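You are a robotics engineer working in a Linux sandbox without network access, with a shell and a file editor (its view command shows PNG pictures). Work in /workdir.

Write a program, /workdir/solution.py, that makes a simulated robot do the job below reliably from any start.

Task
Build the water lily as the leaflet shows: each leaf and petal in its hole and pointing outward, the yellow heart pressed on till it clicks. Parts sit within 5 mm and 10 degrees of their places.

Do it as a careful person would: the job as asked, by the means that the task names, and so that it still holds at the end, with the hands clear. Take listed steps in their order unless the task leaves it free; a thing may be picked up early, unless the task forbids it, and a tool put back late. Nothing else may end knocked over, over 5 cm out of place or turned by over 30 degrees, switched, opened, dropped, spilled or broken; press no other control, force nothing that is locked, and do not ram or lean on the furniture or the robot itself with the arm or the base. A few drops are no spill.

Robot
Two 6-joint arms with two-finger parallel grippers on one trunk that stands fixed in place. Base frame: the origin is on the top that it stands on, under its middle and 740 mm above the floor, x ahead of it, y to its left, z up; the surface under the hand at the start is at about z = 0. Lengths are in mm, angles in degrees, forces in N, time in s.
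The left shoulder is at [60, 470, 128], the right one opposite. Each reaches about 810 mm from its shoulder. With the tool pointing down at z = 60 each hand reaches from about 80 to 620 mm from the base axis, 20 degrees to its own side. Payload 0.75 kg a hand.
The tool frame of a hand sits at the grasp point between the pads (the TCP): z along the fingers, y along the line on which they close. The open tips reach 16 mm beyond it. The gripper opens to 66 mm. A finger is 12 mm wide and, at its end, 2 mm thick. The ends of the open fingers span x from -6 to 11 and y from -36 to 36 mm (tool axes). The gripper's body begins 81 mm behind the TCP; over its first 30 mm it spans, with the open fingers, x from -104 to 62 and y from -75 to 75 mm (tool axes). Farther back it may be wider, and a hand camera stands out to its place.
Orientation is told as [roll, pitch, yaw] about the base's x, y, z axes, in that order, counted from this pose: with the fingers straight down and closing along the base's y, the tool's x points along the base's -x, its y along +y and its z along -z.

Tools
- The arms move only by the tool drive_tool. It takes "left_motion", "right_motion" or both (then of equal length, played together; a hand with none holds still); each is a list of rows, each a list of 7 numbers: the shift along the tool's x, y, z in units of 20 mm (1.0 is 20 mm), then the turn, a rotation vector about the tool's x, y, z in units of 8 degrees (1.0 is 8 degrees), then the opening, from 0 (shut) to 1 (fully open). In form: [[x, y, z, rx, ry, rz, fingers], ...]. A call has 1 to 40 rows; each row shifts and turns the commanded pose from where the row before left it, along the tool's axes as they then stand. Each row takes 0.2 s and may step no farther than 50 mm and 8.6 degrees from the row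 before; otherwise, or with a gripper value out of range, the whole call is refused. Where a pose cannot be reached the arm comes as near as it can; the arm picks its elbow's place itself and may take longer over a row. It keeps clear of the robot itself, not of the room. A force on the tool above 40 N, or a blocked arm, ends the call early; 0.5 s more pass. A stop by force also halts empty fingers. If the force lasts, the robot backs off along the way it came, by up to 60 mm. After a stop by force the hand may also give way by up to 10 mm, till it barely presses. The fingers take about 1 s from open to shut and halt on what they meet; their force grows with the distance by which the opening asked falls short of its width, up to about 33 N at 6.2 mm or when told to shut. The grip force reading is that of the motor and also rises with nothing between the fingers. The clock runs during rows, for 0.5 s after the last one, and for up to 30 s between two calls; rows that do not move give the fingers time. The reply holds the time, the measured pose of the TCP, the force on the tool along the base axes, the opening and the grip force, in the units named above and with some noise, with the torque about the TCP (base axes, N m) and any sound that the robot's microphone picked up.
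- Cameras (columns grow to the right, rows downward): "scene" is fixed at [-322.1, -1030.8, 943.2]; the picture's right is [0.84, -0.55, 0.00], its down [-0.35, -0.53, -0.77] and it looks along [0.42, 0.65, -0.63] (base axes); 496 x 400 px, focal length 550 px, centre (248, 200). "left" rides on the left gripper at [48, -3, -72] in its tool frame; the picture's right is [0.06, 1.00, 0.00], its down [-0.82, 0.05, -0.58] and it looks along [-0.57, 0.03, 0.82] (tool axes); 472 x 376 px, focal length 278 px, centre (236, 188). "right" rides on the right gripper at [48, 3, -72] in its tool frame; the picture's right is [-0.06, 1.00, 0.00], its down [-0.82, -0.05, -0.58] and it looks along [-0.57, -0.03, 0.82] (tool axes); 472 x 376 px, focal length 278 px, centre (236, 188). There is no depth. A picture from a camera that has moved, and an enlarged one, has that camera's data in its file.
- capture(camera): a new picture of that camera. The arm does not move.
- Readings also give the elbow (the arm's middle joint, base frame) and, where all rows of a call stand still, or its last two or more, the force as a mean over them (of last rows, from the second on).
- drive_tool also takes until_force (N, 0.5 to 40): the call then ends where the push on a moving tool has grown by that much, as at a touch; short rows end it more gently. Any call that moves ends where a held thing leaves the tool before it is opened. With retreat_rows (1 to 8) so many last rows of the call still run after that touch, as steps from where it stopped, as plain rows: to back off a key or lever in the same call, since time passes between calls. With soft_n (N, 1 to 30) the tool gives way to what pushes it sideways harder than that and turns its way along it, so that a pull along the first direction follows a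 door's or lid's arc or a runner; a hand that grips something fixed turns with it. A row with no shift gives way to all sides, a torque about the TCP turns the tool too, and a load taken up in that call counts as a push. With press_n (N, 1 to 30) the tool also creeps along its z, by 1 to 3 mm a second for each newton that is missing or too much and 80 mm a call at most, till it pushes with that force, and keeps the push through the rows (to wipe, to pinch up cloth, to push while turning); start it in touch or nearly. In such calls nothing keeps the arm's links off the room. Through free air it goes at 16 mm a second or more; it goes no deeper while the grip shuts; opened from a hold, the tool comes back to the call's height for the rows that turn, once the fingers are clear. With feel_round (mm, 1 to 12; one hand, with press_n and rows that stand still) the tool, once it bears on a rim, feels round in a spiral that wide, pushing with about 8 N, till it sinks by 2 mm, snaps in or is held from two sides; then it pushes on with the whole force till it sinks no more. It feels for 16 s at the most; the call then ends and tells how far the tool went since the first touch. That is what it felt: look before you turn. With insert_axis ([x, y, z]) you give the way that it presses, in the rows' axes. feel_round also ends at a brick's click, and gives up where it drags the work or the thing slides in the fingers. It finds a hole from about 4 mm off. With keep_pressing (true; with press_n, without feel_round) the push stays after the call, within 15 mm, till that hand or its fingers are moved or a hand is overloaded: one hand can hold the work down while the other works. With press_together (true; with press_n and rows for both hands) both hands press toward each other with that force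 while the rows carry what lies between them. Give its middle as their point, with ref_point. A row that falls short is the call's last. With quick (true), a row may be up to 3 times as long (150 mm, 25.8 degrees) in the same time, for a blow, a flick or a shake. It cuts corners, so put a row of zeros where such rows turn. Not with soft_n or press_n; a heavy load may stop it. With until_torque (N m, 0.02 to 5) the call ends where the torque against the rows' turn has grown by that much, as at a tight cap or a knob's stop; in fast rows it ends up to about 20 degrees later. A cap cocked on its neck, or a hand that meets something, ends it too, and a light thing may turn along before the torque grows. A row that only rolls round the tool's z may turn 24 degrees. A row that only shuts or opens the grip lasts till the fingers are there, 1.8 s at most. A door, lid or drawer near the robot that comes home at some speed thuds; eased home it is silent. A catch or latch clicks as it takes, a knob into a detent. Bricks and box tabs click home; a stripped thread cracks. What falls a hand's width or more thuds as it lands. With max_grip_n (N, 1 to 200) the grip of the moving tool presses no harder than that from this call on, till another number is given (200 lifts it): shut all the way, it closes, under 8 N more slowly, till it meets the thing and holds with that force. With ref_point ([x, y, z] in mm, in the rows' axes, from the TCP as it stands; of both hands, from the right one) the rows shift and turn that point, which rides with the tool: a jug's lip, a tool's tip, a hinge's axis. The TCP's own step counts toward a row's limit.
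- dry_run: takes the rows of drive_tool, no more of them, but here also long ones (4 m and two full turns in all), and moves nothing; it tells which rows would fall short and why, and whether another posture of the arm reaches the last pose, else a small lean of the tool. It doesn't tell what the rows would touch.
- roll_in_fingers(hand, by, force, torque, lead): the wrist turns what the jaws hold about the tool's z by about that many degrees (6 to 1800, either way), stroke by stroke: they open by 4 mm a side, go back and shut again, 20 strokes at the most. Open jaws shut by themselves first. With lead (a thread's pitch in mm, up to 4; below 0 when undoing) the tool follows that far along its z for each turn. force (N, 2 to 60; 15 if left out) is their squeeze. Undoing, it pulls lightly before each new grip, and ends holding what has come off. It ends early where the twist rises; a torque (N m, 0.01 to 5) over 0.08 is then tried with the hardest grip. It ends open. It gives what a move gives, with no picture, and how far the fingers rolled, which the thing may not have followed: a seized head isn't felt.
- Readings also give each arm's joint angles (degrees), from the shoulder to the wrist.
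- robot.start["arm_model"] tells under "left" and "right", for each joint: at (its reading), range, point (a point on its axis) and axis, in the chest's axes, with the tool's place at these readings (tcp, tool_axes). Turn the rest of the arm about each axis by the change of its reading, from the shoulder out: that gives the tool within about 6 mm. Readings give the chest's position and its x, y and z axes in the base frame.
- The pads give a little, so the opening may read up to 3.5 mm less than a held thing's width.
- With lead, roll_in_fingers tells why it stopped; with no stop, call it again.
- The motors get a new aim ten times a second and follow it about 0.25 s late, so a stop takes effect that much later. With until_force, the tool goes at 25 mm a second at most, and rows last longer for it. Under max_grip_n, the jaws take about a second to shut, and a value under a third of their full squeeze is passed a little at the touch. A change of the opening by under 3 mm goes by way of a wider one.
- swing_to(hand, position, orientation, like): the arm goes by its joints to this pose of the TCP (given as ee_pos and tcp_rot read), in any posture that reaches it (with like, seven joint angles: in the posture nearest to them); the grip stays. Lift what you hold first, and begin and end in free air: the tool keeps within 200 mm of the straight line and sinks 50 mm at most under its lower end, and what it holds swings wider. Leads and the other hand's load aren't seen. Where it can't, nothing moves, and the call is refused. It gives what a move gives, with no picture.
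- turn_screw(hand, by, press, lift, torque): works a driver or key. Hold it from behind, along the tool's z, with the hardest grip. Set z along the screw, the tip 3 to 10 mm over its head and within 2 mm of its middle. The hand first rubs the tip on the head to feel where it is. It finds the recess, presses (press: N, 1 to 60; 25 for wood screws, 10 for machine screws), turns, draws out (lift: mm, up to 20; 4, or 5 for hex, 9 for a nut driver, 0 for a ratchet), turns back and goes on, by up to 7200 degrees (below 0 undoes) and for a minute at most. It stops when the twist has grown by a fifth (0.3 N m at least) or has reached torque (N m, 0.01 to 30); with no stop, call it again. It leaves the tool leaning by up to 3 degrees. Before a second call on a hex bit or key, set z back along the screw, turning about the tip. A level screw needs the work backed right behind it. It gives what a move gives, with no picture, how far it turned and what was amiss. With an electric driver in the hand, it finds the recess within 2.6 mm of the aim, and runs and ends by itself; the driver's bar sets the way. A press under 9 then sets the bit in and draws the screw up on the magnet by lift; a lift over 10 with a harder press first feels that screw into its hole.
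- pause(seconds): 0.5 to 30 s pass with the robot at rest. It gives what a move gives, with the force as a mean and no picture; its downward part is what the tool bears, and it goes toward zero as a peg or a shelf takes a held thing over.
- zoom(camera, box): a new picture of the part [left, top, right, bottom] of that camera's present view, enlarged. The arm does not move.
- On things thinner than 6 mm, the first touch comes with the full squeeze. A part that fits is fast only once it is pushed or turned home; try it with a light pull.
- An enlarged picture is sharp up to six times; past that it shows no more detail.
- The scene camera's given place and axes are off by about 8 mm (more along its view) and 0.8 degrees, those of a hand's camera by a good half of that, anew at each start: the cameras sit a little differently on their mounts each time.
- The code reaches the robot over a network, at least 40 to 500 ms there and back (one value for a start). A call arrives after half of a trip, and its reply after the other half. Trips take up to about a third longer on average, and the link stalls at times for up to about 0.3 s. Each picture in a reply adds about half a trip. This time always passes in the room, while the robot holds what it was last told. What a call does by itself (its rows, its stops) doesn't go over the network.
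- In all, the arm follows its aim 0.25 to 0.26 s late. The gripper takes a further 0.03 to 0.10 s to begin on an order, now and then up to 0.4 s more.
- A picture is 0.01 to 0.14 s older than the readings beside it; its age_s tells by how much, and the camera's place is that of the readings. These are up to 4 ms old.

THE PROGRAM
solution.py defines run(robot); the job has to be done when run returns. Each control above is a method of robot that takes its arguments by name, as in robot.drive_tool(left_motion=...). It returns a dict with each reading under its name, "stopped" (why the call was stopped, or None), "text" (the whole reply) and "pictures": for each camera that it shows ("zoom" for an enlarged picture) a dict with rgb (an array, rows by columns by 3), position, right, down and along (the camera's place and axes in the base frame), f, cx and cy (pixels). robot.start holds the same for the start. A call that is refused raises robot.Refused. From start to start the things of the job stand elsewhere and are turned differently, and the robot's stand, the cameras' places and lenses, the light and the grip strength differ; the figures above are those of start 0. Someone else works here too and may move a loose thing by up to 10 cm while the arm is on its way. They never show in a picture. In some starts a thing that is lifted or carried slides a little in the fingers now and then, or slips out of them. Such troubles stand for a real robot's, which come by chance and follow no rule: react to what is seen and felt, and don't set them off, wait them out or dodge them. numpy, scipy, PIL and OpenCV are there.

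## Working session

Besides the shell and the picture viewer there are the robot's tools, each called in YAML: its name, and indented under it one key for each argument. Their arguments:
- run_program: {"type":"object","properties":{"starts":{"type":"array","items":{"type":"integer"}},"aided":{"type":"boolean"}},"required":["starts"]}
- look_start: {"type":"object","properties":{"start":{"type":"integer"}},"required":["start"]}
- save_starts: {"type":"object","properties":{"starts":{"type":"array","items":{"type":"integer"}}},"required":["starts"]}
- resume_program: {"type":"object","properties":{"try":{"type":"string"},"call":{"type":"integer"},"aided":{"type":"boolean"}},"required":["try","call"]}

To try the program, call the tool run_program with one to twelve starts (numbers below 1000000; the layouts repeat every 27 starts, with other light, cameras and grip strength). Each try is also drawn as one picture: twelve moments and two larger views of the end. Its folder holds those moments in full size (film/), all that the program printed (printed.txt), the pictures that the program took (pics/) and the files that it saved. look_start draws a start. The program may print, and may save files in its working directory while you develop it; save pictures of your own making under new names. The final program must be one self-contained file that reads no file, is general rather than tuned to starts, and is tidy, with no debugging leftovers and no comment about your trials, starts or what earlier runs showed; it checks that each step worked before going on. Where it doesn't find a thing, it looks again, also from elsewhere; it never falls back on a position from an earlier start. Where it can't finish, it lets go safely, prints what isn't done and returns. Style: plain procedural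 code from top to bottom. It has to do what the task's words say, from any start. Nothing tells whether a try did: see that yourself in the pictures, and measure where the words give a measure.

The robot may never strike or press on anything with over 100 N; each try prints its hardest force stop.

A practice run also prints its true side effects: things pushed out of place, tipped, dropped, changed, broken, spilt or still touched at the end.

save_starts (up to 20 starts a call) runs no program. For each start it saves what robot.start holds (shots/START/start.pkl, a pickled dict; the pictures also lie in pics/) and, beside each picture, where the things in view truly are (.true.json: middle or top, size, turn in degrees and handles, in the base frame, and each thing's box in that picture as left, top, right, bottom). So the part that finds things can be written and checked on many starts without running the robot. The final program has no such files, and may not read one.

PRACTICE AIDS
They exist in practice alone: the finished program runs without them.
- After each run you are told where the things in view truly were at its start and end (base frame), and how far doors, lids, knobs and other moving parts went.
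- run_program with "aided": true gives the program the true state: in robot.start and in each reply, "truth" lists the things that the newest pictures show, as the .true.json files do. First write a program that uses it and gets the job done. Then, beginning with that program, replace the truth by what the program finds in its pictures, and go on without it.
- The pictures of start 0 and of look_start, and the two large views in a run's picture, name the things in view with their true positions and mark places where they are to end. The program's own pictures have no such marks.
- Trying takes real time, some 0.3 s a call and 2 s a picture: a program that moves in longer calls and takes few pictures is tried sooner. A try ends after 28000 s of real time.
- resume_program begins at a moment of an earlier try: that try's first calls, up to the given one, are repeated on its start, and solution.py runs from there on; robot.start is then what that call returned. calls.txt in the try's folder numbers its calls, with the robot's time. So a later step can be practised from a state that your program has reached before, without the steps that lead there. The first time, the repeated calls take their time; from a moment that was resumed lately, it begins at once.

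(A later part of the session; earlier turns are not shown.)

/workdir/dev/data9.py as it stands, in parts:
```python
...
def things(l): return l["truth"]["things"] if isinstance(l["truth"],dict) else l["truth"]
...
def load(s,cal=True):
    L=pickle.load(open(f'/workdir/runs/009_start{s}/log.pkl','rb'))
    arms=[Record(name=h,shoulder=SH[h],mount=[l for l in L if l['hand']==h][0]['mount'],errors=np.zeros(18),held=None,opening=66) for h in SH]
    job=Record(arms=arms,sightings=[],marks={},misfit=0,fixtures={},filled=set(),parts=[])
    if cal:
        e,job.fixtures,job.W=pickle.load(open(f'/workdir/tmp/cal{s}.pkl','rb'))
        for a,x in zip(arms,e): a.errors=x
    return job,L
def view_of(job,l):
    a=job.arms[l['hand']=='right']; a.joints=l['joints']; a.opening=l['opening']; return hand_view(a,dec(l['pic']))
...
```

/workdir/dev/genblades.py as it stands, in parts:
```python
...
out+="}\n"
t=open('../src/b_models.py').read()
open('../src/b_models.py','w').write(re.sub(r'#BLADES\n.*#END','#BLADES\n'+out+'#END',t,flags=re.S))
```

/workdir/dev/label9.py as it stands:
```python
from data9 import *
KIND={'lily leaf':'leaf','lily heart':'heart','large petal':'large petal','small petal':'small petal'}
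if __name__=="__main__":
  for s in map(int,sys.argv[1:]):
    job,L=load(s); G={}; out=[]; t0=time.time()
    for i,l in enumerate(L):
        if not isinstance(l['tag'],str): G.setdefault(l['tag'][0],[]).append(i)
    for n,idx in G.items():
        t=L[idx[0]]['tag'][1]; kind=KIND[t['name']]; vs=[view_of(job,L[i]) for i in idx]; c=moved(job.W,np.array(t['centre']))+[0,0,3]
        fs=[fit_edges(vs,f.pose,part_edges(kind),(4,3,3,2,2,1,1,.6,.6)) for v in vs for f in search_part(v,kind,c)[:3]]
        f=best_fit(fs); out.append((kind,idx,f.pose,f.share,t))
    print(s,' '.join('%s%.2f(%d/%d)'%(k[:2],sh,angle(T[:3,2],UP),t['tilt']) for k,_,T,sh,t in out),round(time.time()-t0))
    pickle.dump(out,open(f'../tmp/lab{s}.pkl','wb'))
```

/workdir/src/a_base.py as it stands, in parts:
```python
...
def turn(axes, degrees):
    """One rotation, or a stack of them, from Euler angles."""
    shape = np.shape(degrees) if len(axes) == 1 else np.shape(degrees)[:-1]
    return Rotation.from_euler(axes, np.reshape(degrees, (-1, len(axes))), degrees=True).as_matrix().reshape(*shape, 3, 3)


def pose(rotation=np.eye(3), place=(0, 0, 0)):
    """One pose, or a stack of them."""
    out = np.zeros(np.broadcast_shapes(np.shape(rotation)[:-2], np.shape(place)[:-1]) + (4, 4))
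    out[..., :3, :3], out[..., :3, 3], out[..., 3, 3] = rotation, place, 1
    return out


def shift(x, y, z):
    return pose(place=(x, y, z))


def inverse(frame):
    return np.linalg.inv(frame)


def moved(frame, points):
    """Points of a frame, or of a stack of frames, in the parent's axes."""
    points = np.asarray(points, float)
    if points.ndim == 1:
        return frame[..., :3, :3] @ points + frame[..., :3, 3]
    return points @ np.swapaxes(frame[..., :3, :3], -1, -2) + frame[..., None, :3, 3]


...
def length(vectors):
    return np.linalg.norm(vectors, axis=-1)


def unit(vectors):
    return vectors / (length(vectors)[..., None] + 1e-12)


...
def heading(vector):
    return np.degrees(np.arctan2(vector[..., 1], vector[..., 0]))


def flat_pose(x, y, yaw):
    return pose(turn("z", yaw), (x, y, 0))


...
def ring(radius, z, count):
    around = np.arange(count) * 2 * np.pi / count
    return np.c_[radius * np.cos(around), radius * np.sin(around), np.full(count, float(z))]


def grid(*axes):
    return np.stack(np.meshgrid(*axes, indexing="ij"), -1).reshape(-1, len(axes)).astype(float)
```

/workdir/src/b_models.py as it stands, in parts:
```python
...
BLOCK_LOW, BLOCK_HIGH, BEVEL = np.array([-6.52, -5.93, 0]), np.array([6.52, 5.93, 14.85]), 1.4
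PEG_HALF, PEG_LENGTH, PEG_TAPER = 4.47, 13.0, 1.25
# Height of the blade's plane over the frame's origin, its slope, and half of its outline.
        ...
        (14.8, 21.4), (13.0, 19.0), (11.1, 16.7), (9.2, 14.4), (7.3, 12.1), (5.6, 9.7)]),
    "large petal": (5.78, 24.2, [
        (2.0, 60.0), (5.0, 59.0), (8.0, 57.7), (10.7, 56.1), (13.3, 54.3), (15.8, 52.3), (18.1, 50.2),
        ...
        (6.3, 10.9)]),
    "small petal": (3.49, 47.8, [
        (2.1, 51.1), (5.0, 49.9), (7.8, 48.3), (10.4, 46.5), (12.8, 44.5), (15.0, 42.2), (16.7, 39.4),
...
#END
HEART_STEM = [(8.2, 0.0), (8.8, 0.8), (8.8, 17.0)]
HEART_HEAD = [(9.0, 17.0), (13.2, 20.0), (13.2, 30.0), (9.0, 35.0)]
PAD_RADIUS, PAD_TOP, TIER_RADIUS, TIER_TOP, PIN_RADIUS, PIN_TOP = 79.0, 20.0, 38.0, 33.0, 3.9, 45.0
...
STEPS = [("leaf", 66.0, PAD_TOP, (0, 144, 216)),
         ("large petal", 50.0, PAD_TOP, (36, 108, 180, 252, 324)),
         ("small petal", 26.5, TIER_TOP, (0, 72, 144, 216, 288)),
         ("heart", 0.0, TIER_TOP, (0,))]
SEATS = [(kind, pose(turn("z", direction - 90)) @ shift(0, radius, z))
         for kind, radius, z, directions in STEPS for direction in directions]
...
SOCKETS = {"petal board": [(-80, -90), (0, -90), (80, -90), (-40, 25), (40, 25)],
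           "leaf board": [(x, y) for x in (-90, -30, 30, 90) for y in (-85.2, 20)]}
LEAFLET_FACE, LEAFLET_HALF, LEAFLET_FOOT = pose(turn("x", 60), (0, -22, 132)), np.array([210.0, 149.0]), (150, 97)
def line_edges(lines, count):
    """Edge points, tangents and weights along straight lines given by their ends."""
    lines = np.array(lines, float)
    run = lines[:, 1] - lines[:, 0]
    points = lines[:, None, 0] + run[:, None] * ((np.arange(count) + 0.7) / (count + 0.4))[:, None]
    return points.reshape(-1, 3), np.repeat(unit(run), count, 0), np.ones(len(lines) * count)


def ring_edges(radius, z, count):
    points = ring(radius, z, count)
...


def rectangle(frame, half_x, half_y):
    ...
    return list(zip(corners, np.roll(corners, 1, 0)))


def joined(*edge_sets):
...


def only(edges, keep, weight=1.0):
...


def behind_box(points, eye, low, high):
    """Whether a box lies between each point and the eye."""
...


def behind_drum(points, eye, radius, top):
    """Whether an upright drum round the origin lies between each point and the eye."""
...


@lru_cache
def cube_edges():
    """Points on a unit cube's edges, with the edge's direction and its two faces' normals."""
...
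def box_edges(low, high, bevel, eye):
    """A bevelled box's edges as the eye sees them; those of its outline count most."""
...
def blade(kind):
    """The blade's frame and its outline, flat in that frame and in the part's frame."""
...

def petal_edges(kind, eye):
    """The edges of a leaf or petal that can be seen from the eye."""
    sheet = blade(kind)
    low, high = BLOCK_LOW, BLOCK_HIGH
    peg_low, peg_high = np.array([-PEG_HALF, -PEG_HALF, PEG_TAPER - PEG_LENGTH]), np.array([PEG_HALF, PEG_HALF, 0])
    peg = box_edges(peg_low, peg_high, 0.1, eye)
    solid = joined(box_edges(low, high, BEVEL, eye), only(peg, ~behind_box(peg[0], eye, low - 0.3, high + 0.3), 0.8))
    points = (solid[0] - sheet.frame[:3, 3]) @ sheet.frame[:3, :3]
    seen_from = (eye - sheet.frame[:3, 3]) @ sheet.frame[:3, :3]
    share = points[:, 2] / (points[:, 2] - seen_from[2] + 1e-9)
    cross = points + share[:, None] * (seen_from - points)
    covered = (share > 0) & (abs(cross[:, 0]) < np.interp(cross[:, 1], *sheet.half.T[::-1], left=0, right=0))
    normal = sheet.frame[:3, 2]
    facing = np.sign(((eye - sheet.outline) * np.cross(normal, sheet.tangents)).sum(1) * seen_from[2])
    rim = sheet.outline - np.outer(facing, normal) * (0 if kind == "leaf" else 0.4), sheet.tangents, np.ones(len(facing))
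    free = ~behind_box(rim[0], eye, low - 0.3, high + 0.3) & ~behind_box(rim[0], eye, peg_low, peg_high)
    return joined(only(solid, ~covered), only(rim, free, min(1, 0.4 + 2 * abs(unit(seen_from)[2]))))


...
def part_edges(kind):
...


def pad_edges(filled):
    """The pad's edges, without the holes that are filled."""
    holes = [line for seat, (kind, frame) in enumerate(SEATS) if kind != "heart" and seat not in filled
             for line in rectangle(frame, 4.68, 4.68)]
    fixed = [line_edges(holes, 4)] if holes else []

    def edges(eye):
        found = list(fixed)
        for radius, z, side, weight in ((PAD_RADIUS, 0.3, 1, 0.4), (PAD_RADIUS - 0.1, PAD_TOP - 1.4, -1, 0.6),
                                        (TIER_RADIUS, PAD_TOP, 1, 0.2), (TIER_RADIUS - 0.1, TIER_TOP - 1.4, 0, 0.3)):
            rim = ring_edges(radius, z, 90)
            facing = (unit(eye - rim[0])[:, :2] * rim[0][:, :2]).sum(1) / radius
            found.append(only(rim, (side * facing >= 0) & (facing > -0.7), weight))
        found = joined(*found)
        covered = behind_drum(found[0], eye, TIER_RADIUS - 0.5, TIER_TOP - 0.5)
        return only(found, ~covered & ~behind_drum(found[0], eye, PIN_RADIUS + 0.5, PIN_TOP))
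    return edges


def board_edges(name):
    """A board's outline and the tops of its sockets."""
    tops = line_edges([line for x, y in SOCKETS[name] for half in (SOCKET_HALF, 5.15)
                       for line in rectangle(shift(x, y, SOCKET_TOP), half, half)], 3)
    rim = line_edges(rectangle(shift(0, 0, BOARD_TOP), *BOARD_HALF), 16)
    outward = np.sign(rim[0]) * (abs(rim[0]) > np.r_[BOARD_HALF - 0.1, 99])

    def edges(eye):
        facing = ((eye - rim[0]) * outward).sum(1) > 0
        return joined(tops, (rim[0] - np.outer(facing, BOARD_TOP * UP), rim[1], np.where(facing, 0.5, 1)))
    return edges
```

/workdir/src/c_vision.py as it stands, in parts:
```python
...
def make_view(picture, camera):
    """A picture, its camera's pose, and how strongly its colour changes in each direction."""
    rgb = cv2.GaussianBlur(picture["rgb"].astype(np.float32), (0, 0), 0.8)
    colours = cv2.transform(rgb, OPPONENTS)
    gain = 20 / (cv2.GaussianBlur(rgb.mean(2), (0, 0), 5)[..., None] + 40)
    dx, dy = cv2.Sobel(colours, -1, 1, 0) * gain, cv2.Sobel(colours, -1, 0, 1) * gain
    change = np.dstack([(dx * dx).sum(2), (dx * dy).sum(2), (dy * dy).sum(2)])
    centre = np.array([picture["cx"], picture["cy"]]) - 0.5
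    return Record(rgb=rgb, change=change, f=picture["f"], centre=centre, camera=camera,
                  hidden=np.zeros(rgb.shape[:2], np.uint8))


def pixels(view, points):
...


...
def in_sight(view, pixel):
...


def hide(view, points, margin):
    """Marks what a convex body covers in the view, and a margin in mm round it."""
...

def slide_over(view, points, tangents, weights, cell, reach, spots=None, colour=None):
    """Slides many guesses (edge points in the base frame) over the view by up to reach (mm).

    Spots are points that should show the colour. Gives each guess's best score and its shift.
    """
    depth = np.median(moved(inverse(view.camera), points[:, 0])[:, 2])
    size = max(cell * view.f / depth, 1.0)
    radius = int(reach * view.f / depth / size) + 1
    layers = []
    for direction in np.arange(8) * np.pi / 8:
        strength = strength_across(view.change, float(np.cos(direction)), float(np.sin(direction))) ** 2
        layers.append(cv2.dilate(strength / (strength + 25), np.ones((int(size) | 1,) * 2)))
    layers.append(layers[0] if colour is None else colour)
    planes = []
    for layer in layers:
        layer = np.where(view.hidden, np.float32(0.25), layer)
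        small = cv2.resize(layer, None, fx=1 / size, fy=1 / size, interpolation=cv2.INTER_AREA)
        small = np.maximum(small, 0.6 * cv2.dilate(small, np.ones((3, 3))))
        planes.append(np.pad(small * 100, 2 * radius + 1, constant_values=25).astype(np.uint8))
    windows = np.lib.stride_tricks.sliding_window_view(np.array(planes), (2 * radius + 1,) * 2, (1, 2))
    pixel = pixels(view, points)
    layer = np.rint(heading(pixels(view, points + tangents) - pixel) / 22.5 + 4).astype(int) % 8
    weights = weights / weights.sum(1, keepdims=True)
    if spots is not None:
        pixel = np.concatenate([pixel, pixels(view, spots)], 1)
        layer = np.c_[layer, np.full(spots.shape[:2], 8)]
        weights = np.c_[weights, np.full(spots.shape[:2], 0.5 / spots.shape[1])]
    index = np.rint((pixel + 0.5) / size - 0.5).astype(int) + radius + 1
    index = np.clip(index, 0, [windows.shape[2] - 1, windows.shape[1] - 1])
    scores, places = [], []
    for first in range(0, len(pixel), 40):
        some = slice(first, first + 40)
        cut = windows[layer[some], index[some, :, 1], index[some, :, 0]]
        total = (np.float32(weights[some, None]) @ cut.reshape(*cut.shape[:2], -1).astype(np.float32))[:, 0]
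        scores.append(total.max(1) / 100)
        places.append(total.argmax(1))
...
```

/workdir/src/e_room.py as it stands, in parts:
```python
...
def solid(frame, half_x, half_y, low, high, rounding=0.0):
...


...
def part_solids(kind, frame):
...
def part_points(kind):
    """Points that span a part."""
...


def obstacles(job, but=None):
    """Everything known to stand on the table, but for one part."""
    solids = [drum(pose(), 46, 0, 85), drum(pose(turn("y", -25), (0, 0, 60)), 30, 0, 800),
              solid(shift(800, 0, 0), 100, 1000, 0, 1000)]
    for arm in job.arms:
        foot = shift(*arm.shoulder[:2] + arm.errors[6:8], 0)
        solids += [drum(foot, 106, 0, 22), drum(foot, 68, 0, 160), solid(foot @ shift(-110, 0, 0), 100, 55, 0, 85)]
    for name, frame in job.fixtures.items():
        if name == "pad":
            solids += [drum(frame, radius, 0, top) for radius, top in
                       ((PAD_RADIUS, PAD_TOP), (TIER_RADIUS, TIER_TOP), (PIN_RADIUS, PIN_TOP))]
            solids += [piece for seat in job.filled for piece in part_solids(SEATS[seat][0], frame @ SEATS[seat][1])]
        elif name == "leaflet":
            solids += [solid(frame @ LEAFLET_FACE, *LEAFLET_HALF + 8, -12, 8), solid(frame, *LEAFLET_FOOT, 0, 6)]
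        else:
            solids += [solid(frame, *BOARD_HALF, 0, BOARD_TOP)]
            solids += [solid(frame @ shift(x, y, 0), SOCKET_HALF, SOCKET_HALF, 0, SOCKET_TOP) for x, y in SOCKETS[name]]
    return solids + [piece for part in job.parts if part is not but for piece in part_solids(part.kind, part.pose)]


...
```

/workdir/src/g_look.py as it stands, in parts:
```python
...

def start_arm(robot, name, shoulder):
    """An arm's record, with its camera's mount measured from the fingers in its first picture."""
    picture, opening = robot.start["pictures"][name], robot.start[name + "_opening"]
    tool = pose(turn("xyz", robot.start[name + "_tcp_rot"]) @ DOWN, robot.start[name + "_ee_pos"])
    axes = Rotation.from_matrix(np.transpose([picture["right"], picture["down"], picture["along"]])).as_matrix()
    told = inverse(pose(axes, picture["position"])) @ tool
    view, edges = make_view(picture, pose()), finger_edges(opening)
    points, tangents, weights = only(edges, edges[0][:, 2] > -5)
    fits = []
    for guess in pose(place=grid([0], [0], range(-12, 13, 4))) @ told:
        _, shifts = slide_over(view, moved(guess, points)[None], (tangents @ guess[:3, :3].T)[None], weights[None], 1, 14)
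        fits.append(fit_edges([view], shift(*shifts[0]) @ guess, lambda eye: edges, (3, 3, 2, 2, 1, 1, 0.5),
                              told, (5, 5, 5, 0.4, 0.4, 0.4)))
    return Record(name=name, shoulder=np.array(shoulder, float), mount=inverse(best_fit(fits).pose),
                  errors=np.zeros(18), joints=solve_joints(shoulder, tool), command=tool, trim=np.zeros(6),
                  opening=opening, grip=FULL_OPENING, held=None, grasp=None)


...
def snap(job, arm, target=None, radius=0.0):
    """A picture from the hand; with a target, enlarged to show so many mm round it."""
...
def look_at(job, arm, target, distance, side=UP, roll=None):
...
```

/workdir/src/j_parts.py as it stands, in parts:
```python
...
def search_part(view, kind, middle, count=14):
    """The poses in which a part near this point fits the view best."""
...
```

View /workdir/tmp/m.png

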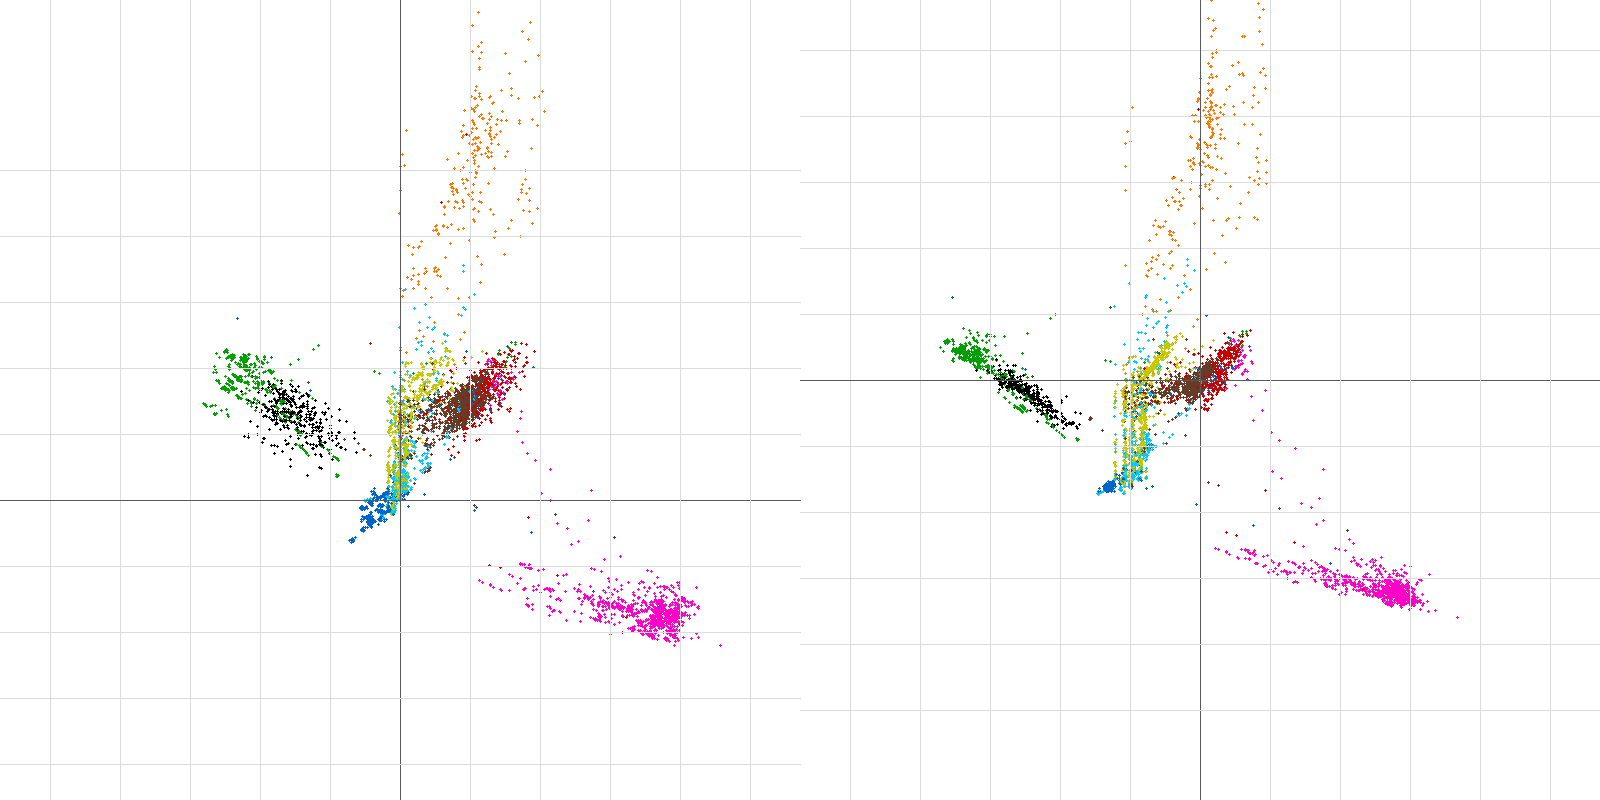

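```bash
cd /workdir; df -h . | tail -1; du -sh runs/009_start108; ls runs/009_start108/pics | sed -n '1,12p' | tr '\n' ' '; python - <<'E'
import re
t=open('src/b_models.py').read()
t=t.replace("HEART_STEM = [(8.2, 0.0), (8.8, 0.8), (8.8, 17.0)]","HEART_STEM = [(7.95, 0.0), (8.55, 0.6), (8.55, 16.5)]")
t=t.replace("HEART_HEAD = [(9.0, 17.0), (13.2, 20.0), (13.2, 30.0), (9.0, 35.0)]","HEART_HEAD = [(8.55, 16.5), (13.6, 21.2), (13.6, 30.9), (8.5, 36.0)]")
a=t.index("def petal_edges"); b=t.index("@lru_cache\ndef heart_bodies")
t=t[:a]+'''def behind_blade(kind, points, eye):
    """Whether the blade lies between each point and the eye."""
    sheet = blade(kind)
    points, eye = ((place - sheet.frame[:3, 3]) @ sheet.frame[:3, :3] for place in (points, eye))
    share = points[:, 2] / (points[:, 2] - eye[2] + 1e-9)
    cross = points + share[:, None] * (eye - points)
    return (share > 0) & (abs(cross[:, 0]) < np.interp(cross[:, 1], *sheet.half.T[::-1], left=0, right=0))


def behind_block(points, eye):
    return behind_box(points, eye, BLOCK_LOW - 0.3, BLOCK_HIGH + 0.3)


def petal_edges(kind, eye):
    """The edges of a leaf or petal that can be seen from the eye."""
    sheet = blade(kind)
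    peg_low, peg_high = np.array([-PEG_HALF, -PEG_HALF, PEG_TAPER - PEG_LENGTH]), np.array([PEG_HALF, PEG_HALF, 0])
    peg = box_edges(peg_low, peg_high, 0.1, eye)
    stub = joined(box_edges(BLOCK_LOW, BLOCK_HIGH, BEVEL, eye), only(peg, ~behind_block(peg[0], eye), 0.8))
    normal, sight = sheet.frame[:3, 2], unit(eye - sheet.outline)
    facing = np.sign((sight * np.cross(normal, sheet.tangents)).sum(1) * (sight @ normal))
    rim = (sheet.outline - np.outer(facing, normal) * (0 if kind == "leaf" else 0.4), sheet.tangents,
           np.minimum(1, 0.4 + 2 * abs(sight @ normal)))
    free = ~behind_block(rim[0], eye) & ~behind_box(rim[0], eye, peg_low, peg_high)
    return joined(only(stub, ~behind_blade(kind, stub[0], eye)), only(rim, free))


'''+t[b:]
a=t.index("def pad_edges"); b=t.index("def board_edges")
t=t[:a]+'''def seated_edges(kind):
    """A part's edges without its peg."""
    def edges(eye):
        found = part_edges(kind)(eye)
        return only(found, found[0][:, 2] > 0)
    return edges


def pad_edges(filled):
    """The edges of the pad, of its open holes and of the parts that sit on it."""
    holes = [line for seat, (kind, frame) in enumerate(SEATS) if kind != "heart" and seat not in filled
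             for line in rectangle(frame, HOLE_HALF, HOLE_HALF)]
    fixed = [line_edges(holes, 4)] if holes else []

    def edges(eye):
        found = list(fixed)
        for radius, z, side, weight in ((PAD_RADIUS, 0.3, 1, 0.4), (PAD_RADIUS - 0.1, PAD_TOP - 1.4, -1, 0.6),
                                        (TIER_RADIUS, PAD_TOP, 1, 0.2), (TIER_RADIUS - 0.1, TIER_TOP - 1.4, 0, 0.3)):
            rim = ring_edges(radius, z, 90)
            facing = (unit(eye - rim[0])[:, :2] * rim[0][:, :2]).sum(1) / radius
            found.append(only(rim, (side * facing >= 0) & (facing > -0.7), weight))
        for seat, frame in filled.items():
            points, tangents, weights = seated_edges(SEATS[seat][0])(moved(inverse(frame), eye))
            found.append((moved(frame, points), tangents @ frame[:3, :3].T, 0.15 * weights))
        found = joined(*found)
        covered = behind_drum(found[0], eye, TIER_RADIUS - 0.5, TIER_TOP - 0.5)
        covered |= behind_drum(found[0], eye, PIN_RADIUS + 0.5, PIN_TOP)
        for seat, frame in filled.items():
            if SEATS[seat][0] != "heart":
                local = moved(inverse(frame), found[0] + 3 * unit(eye - found[0])), moved(inverse(frame), eye)
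                covered |= behind_blade(SEATS[seat][0], *local) | behind_block(*local)
        return only(found, ~covered)
    return edges


'''+t[b:]
t=t.replace("PEG_HALF, PEG_LENGTH, PEG_TAPER = 4.47, 13.0, 1.25","PEG_HALF, PEG_LENGTH, PEG_TAPER, HOLE_HALF = 4.47, 13.0, 1.25, 4.68")
t=re.sub(r"LEAFLET_FACE, LEAFLET_HALF, LEAFLET_FOOT = .*","""# The leaflet's frame lies in the middle of its lower edge, with x toward its back.
LEAFLET_HALF = np.array([150.0, 210.0])
LEAFLET_FACE = pose(turn("y", -62)) @ shift(LEAFLET_HALF[0], 0, 0)""",t)
open('src/b_models.py','w').write(t)

t=open('src/e_room.py').read()
t=t.replace("""              solid(shift(800, 0, 0), 100, 1000, 0, 1000)]""","""              solid(shift(job.table.far + 200, 0, 0), 200, 1000, -500, 1000),
              solid(shift(0, job.table.left + 200, 0), 1000, 200, -500, 1000),
              solid(shift(0, job.table.right - 200 - job.table.open_right, 0), 1000, 200, -500, 1000)]""")
t=t.replace("solid(frame @ LEAFLET_FACE, *LEAFLET_HALF + 8, -12, 8), solid(frame, *LEAFLET_FOOT, 0, 6)]","solid(frame @ LEAFLET_FACE, *LEAFLET_HALF + 6, -170, 6)]")
t=t.replace("for seat in job.filled for piece in part_solids(SEATS[seat][0], frame @ SEATS[seat][1])]","for seat, sits in job.filled.items() for piece in part_solids(SEATS[seat][0], frame @ sits)]")
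t=t.replace("""              solid(shift(0, job.table.left + 200, 0), 1000, 200, -500, 1000),
              solid(shift(0, job.table.right - 200 - job.table.open_right, 0), 1000, 200, -500, 1000)]""","""              solid(shift(0, job.table.left + 200, 0), 1000, 200, -500, 1000)]""")
t=t.replace('"""Everything known to stand on the table, but for one part."""','"""The robot\'s mast and feet, the walls by the table and what stands on it, but for one part."""')
open('src/e_room.py','w').write(t)

t=open('src/c_vision.py').read()
t=t.replace("def slide_over(view, points, tangents, weights, cell, reach, spots=None, colour=None):","def slide_over(view, points, tangents, weights, cell, reach):")
t=t.replace("    Spots are points that should show the colour. Gives each","    Gives each")
t=t.replace("    layers.append(layers[0] if colour is None else colour)\n","")
a=t.index("    if spots is not None:"); b=t.index("    index = np.rint((pixel + 0.5)")
t=t[:a]+t[b:]
t=t.replace("hidden=np.zeros(rgb.shape[:2], np.uint8))","hidden=np.zeros(rgb.shape[:2], np.uint8), colours={})")
open('src/c_vision.py','w').write(t)
E
cat > src/i_survey.py <<'E'
# ---------------------------------------------------------------- surveying the table

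def colours(view):
    """Which pixels show wood, something grey or white, or the colour of each kind of part."""
    if not view.colours:
        logs = np.log(view.rgb + 10)
        red, yellow = logs[..., 0] - logs[..., 1], logs[..., 1] - logs[..., 2]
        size = int(48 * view.f / max(view.camera[2, 3], 100))
        lighter = cv2.morphologyEx(logs, cv2.MORPH_TOPHAT, np.ones((size, size)))
        cream = (yellow - 2.4 * red > 0.08) & (view.rgb[..., 0] < 235)
        white = (red < 0.08) & ((lighter[..., 1] > 0.25) | ((view.rgb[..., 1] > 225) & (lighter[..., 2] > 0.15)))
        wood = (yellow > 0.12) & (red > -0.04) & (red < 0.4)
        view.colours.update({
            "wood": wood, "grey": (abs(red) < 0.16) & (yellow < 0.1 + 0.5 * np.minimum(red, 0)) & (view.rgb[..., 1] > 75),
            "leaf": (red < -0.13) & (yellow - red > 0.25), "large petal": (red > 0.15) & (yellow < -0.08),
            "small petal": (cream | white) & (red > -0.07) & (yellow < 0.65) & (yellow > -0.12),
            "heart": (yellow > 0.6) & (yellow > 1.8 * red + 0.3) & (red > -0.1)})
    return view.colours


def seen_share(views, colour, points):
    """The share of the views that show this colour at each point, and how many have it in sight."""
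    hits, count = np.zeros(points.shape[:-1]), np.zeros(points.shape[:-1])
    for view in views:
        pixel = pixels(view, points)
        seen = in_sight(view, pixel) & (length(points - view.camera[:3, 3]) < 560)
        col, row = np.rint(pixel[seen]).astype(int).T
        hits[seen] += colours(view)[colour][row, col]
        count += seen
    return hits / np.maximum(count, 1), count


def table_cells(size, z):
    xs, ys = np.arange(-160, 760, size), np.arange(-900, 900, size)
    return grid(xs, ys, [z]).reshape(len(xs), len(ys), 3)


def peak(cells, values):
    return cells[np.unravel_index(values.argmax(), values.shape)]


def on_table(job, points, margin=0.0):
    low, high = np.array([[job.table.near, job.table.right], [job.table.far, job.table.left]])
    return ((points[..., :2] > low + margin) & (points[..., :2] < high - margin)).all(-1)


def survey(job, middle=(300, 0), half=(340, 720), distance=350):
    """Takes pictures from above till they cover this part of the table."""
    cells, views = table_cells(20, 0), []
    wanted = (abs(cells[..., :2] - middle) < half).all(-1) & on_table(job, cells, -100)
    for arm in job.arms:
        wanted &= length(cells[..., :2] - arm.shoulder[:2]) > 115
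    for arm in sorted(job.arms, key=lambda arm: arm.joints[1], reverse=True):
        unseen = wanted & (cells[..., 1] * arm.shoulder[1] >= 0)
        while cv2.blur(unseen * 1.0, (3, 3)).max() > 0.6:
            target = peak(cells, cv2.GaussianBlur(unseen * 1.0, (0, 0), 4) * unseen)
            unseen &= length(cells - target) > 50
            if look_at(job, [arm], target, distance):
                views.append(snap(job, arm))
                unseen &= seen_share(views[-1:], "wood", cells)[1] == 0
    return views


def measure_table(job, views):
    """Finds the table's edges; walls may rise behind the far one and the left one."""
    cells = table_cells(10, 0)
    share, count = seen_share(views, "wood", cells)
    votes = (share - 0.3) * (count > 0)
    xs, ys = cells[:, 0, 0], cells[0, :, 1]
    along_y = np.cumsum(votes[(xs > 180) & (xs < 550)].sum(0)) - 1e-6 * ys
    along_x = np.cumsum(votes[:, along_y.argmin():along_y.argmax()].sum(1)) - 1e-6 * xs
    job.table = Record(near=min(xs[along_x.argmin()], TABLE_CORE.near), far=max(xs[along_x.argmax()], TABLE_CORE.far),
                       right=min(ys[along_y.argmin()], TABLE_CORE.right), left=max(ys[along_y.argmax()], TABLE_CORE.left))


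def find_leaflet(job, views):
    """Finds the place where the leaflet's lower edge and sides part the wood from the paper."""
    (high, wide), steps = LEAFLET_HALF, np.linspace(-0.95, 0.95, 10)
    inside, outside = (np.vstack([moved(LEAFLET_FACE, grid((steps - 1) * high / 2, (-wide - margin, wide + margin), [0])),
                                  grid([-margin * (1 if margin > 0 else 0.5)], steps * wide, [max(-margin, 0)])])
                       for margin in (-8, 8))
    best = np.array([job.table.far - 170, 0, 0])
    for spans, sizes in (((110, 500, 15), (11, 20, 5)), ((12, 24, 4), (3, 4, 1))):
        places = best + grid(*(np.arange(-span, span + 1, size) for span, size in zip(spans, sizes)))
        frames = pose(turn("z", places[:, 2]), places * [1, 1, 0])
        score = 0
        for points, sign in ((outside, 1), (inside, -1)):
            share, count = seen_share(views, "wood", moved(frames, points))
            score += sign * ((share - 0.5) * (count > 0)) @ np.repeat([1, 3], [20, 10])
        best = places[score.argmax()]
    job.fixtures["leaflet"] = flat_pose(*best)


def fixture_spots(job, views, colour, size, z):
    """Where on the table this colour fills the most of a square of this size, best first."""
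    cells = table_cells(10, z)
    filling = cv2.blur(seen_share(views, colour, cells)[0] * on_table(job, cells) * (cells[..., 0] < job.table.far - 70),
                       (size // 10,) * 2, borderType=cv2.BORDER_CONSTANT)
    while filling.max() > 0.2:
        spot = peak(cells, filling)
        filling[length(cells - spot) < 0.9 * size] = 0
        yield spot


E
python - <<'E'
t=open('/workdir/src/i_survey.py').read()
t=t.replace("def colours(view):","TABLE_CORE = Record(near=-40, far=560, right=-570, left=595)  # What is table before its edges are seen.\n\n\ndef colours(view):",1)
open('/workdir/src/i_survey.py','w').write(t)
t=open('/workdir/src/j_parts.py').read()
t+='''def without_known(job, view):
    """A copy of the view in which the things already known are hidden."""
    view = Record(**{**vars(view), "hidden": view.hidden.copy()})
    bodies = [moved(part.pose, part_points(part.kind)) for part in job.parts]
    bodies += [moved(job.fixtures["pad"] @ sits, part_points(SEATS[seat][0])) for seat, sits in job.filled.items()]
    for body in bodies:
        hide(view, body, 1.5)
    return view


def best_clue(job, views, kind, tried):
    """The place where the views show most of this kind's colour that nothing known explains."""
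    views = [without_known(job, view) for view in views]
    scenery = [moved(job.fixtures["leaflet"] @ LEAFLET_FACE, grid((x, x + 50), (y, y + 70), [0]))
               for x, y in grid(*(np.arange(-half, half, size) for half, size in zip(LEAFLET_HALF, (50, 70))))]
    scenery += [moved(job.fixtures["leaflet"], grid((0, 195), (-210, 210), [0])), np.vstack([ring(42, z, 12) for z in (0, 45)])]
    if kind == "leaf":
        scenery.append(moved(job.fixtures["pad"], np.vstack([ring(PAD_RADIUS, z, 24) for z in (0, PAD_TOP)])))
    for view in views:
        for body in scenery:
            hide(view, body, 5)
    cells = table_cells(4, 14)
    share = seen_share(views, kind, cells)[0] * on_table(job, cells, 10)
    evidence = np.sqrt(cv2.GaussianBlur(share, (0, 0), 1.2) * cv2.GaussianBlur(share, (0, 0), 3))
    for spot in tried:
        evidence[length(cells - spot) < 20] = 0
    return peak(cells, evidence), evidence.max()


'''
open('/workdir/src/j_parts.py','w').write(t)
E
cd dev; sed -i 's/filled=set()/filled={},table=TABLE_CORE/' data9.py; cat > t_survey.py <<'E'
from data9 import *
from label9 import KIND
for s in map(int,sys.argv[1:]):
    job,L=load(s,False); t0=time.time(); S=[l for l in L if l['tag']=='survey']; vs=[view_of(job,l) for l in S]
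    sp=list(fixture_spots(job,vs,'leaf',150,15)); sb=list(fixture_spots(job,vs,'grey',230,8))
    job,L=load(s); vs=[view_of(job,l) for l in S]
    T={(t['name'],tuple(np.round(np.array(t['centre'])/7))):t for l in S for t in things(l)}
    print(s,'pad',[int(length(p[:2]-job.fixtures['pad'][:2,3])) for p in sp],'boards',[int(min(length(p[:2]-job.fixtures[n][:2,3]) for n in SOCKETS)) for p in sb],end=' ')
    measure_table(job,vs); find_leaflet(job,vs); f=inverse(job.W)@job.fixtures['leaflet']
    print(list(map(int,vars(job.table).values())),[t['centre'][:2] for t in T.values() if 'cork' in t['name']],moved(f,[96,0,0])[:2].round(),round(heading(f[:3,0])-90),[(t['centre'][:2],t['yaw']) for t in T.values() if 'leaflet' in t['name']],round(time.time()-t0,1))
    o=[]
    for kind,_,_,d in STEPS:
        tried=[]; C=np.array([moved(job.W,t['centre']) for t in T.values() if KIND.get(t['name'])==kind]).reshape(-1,3); o.append('|')
        for i in range(len(d)+2):
            spot,e=best_clue(job,vs,kind,tried); tried.append(spot)
            if e<.05: break
            dist=length(C[:,:2]-spot[:2]).min(initial=99); o.append('%d%s'%(e*100,'' if dist<30 else 'x'))
            if dist<30:
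                v=min((v for v in vs),key=lambda v:length(v.camera[:3,3]-spot)-300*in_sight(v,pixels(v,spot+ring(35,0,8))).mean())
                job.parts.append(Record(kind=kind,pose=search_part(without_known(job,v),kind,spot,5)[0].pose))
    print('   ',' '.join(o))
E
python t_survey.py 108 111 114 116 117 118 > ../tmp/o1 & python t_survey.py 119 120 121 123 127 134; wait; cat ../tmp/o1
```

```text
/dev/vda        252G  2.1G   80G   3% /
24M	runs/009_start108
000_left.json 000_left.png 000_right.json 000_right.png 000_scene.json 000_scene.png 006_left.json 006_left.png 011_left.json 011_left.png 014_left.json 014_left.png 119 pad [16] boards [12, 19] [-120, 690, -690, 770] [[565.0, 660.0]] [577.  37.] -91 [([575.0, 32.0], -92.0)] 1.9
    | 89 82 38 | 91 89 85 85 84 71x 69x | 93x 92x 92x 92x 91x 89x 89x | 68 11x 9x
120 pad [23] boards [28, 10] [-70, 690, -650, 840] [[615.0, 710.0]] [617.  87.] -90 [([617.0, 92.0], -89.0)] 2.3
    | 87 86 83 | 87 86 85 85 38 | 99x 99x 99x 99x 99x 99x 99x | 64 5x
121 pad [12] boards [19, 16] [-70, 740, -750, 700] [[615.0, 610.0]] [622.   5.] -88 [] 1.9
    | 84 83 82 | 90 89 88 86 74x 61x 55 | 94x 93x 93x 91x 89x 88x 88x | 78 9
123 pad [12] boards [5, 10] [-160, 690, -900, 890] [[615.0, 710.0]] [640.  42.] -92 [] 2.1
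    | 87 83 37 | 86 85 84 81 78 | 99x 99x 99x 99x 99x 99x 99x | 65 14x 9x
127 pad [10] boards [21, 4] [-70, 730, -650, 820] [[615.0, 710.0]] [589.  37.] -90 [([587.0, 38.0], -90.0)] 2.4
    | 88 87 82 | 90 90 89 18x 13 11x 6x | 94x 92x 91x 90 89x 89x 87 | 71 5
134 pad [9] boards [17, 8] [-70, 710, -650, 830] [[615.0, 710.0]] [633.  40.] -93 [([635.0, 106.0], -91.0)] 2.3
    | 88 88 40x 25 17x | 90 87 87 82 76 11x 5x | 83 83x 82 82 82x 80 77x | 69 21x
108 pad [14] boards [12, 28] [-70, 730, -850, 610] [[615.0, 510.0]] [ 629. -192.] -90 [([623.0, -188.0], -90.0)] 2.0
    | 88 82 57 | 88 88 88 86 37 | 99x 99x 99x 99x 99x 99x 99x | 63 16x 8x
111 pad [19] boards [21, 28] [-60, 710, -640, 810] [[615.0, 710.0]] [617. 108.] -91 [([615.0, 105.0], -90.0)] 2.6
    | 88 85 85 5 | 91 90 90 89 86 | 85 85 84 84x 81 79x 76x | 8
114 pad [5] boards [10, 7] [-70, 700, -900, 790] [[615.0, 660.0]] [615.  98.] -88 [([615.0, 105.0], -88.0)] 1.9
    | 85 83 17x | 88 88 84 84 82 69x 66x | 97x 96x 96x 96x 95x 94x 94x | 58 11x 9x
116 pad [9] boards [15, 10] [-120, 680, -650, 820] [[565.0, 710.0]] [556. 147.] -86 [([556.0, 143.0], -86.0)] 2.7
    | 86 85 83 | 91 89 88 87 86 74x 59x | 99x 99x 98x 98x 98x 98x 97x | 57 10
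117 pad [16] boards [21, 12] [-130, 680, -620, 870] [] [572.  20.] -93 [([574.0, 25.0], -93.0)] 2.6
    | 85 83 46 | 89 89 89 88 87 47x 31x | 92x 91x 89 85x 85 84 84 | 71 13
118 pad [21] boards [24, 18] [-70, 730, -620, 870] [] [631. 131.] -92 [([627.0, 140.0], -92.0)] 1.7
    | 85 81 80 | 88 88 87 86 19 7 | 99x 99x 99x 99x 99x 99x 99x | 73 8x 5x
```

```bash
cd /workdir; python - <<'E'
t=open('src/i_survey.py').read()
a=t.index("def colours(view)"); b=t.index("def seen_share")
t=t[:a]+'''def colours(view):
    """Which pixels show wood, something grey, or the colour of each kind of part."""
    if not view.colours:
        logs, glare = np.log(view.rgb + 10), view.rgb[..., 0] > 235
        red, yellow = np.moveaxis(logs[..., :2] - logs[..., 1:] - view.arm.cast * ~glare[..., None], -1, 0)
        size = int(48 * view.f / max(view.camera[2, 3], 100))
        lighter = cv2.morphologyEx(logs, cv2.MORPH_TOPHAT, np.ones((size, size)))
        cream = (yellow - 2.2 * red > 0.12) & (yellow > 0.18) & ~glare
        white = (red < 0.1) & (yellow < 0.17) & (lighter[..., 2] > 0.12) & (glare | (lighter[..., 1] > 0.2))
        view.colours.update({
            "wood": (yellow > 0.15) & (glare | (red + yellow > 0.36)) & (red < 0.4),
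            "grey": (abs(red) < 0.16) & (yellow < 0.08 + 0.5 * red) & (view.rgb[..., 1] > 60),
            "leaf": (red < -0.13) & (yellow - red > 0.25), "large petal": (red > 0.15) & (yellow < -0.08),
            "small petal": (cream | white) & (red > -0.035) & (yellow < 0.65) & (yellow > -0.08),
            "heart": (yellow > 0.5) & (yellow > 1.8 * red + 0.3) & (red > -0.1)})
    return view.colours


'''+t[b:]
open('src/i_survey.py','w').write(t)
t=open('src/g_look.py').read()
t=t.replace('''def start_arm(''','''def colour_cast(picture):
    """How much redder and yellower than plain wood the table looks to this camera."""
    rgb = picture["rgb"].reshape(-1, 3) + 10.0
    wood = rgb[(rgb[:, 0] > 1.08 * rgb[:, 1]) & (rgb[:, 1] > 1.15 * rgb[:, 2]) & (rgb[:, 0] > 100) & (rgb[:, 0] < 245)]
    return np.median(np.log(wood[:, :2] / wood[:, 1:]), 0) - (0.2, 0.3) if len(wood) > 2000 else np.zeros(2)


def start_arm(''')
t=t.replace("held=None, grasp=None)","held=None, grasp=None, cast=colour_cast(picture))")
open('src/g_look.py','w').write(t)
t=open('dev/data9.py').read()
t=t.replace("held=None,","held=None,cast=colour_cast(dict(rgb=cv2.imread(f'/workdir/runs/009_start{s}/pics/000_{h}.png')[...,::-1])),")
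open('dev/data9.py','w').write(t)
E
cd dev; python - <<'E'
from data9 import *
ims=[]
for s in (108,114,119,123):
    job,L=load(s); vs=[view_of(job,l) for l in L if l['tag']=='survey']; print([a.cast for a in job.arms])
    cells=table_cells(2.5,8); acc=np.zeros(cells.shape); n=np.zeros(cells.shape[:2])
    for v in vs:
        p=pixels(v,cells); m=in_sight(v,p)&(length(cells-v.camera[:3,3])<560); c,r=p[m].round().astype(int).T; acc[m]+=v.rgb[r,c]; n+=m
    a=(acc/np.maximum(n,1)[...,None])[::-1,::-1,::-1]
    b=np.dstack([seen_share(vs,'wood',cells)[0]*150,seen_share(vs,'small petal',cells)[0]*255,seen_share(vs,'large petal',cells)[0]*255])[::-1,::-1]
    ims.append(np.hstack([a,b]))
cv2.imwrite('../tmp/m.png',np.vstack(ims))
E
```

```text
[array([-0.  ,  0.04]), array([0.02, 0.06])]
[array([-0.02,  0.02]), array([0.  , 0.05])]
[array([0.  , 0.01]), array([0.04, 0.06])]
[array([0.03, 0.05]), array([-0.01,  0.06])][ WARN:0@10.218] global loadsave.cpp:1063 imwrite_ Unsupported depth image for selected encoder is fallbacked to CV_8U.
```

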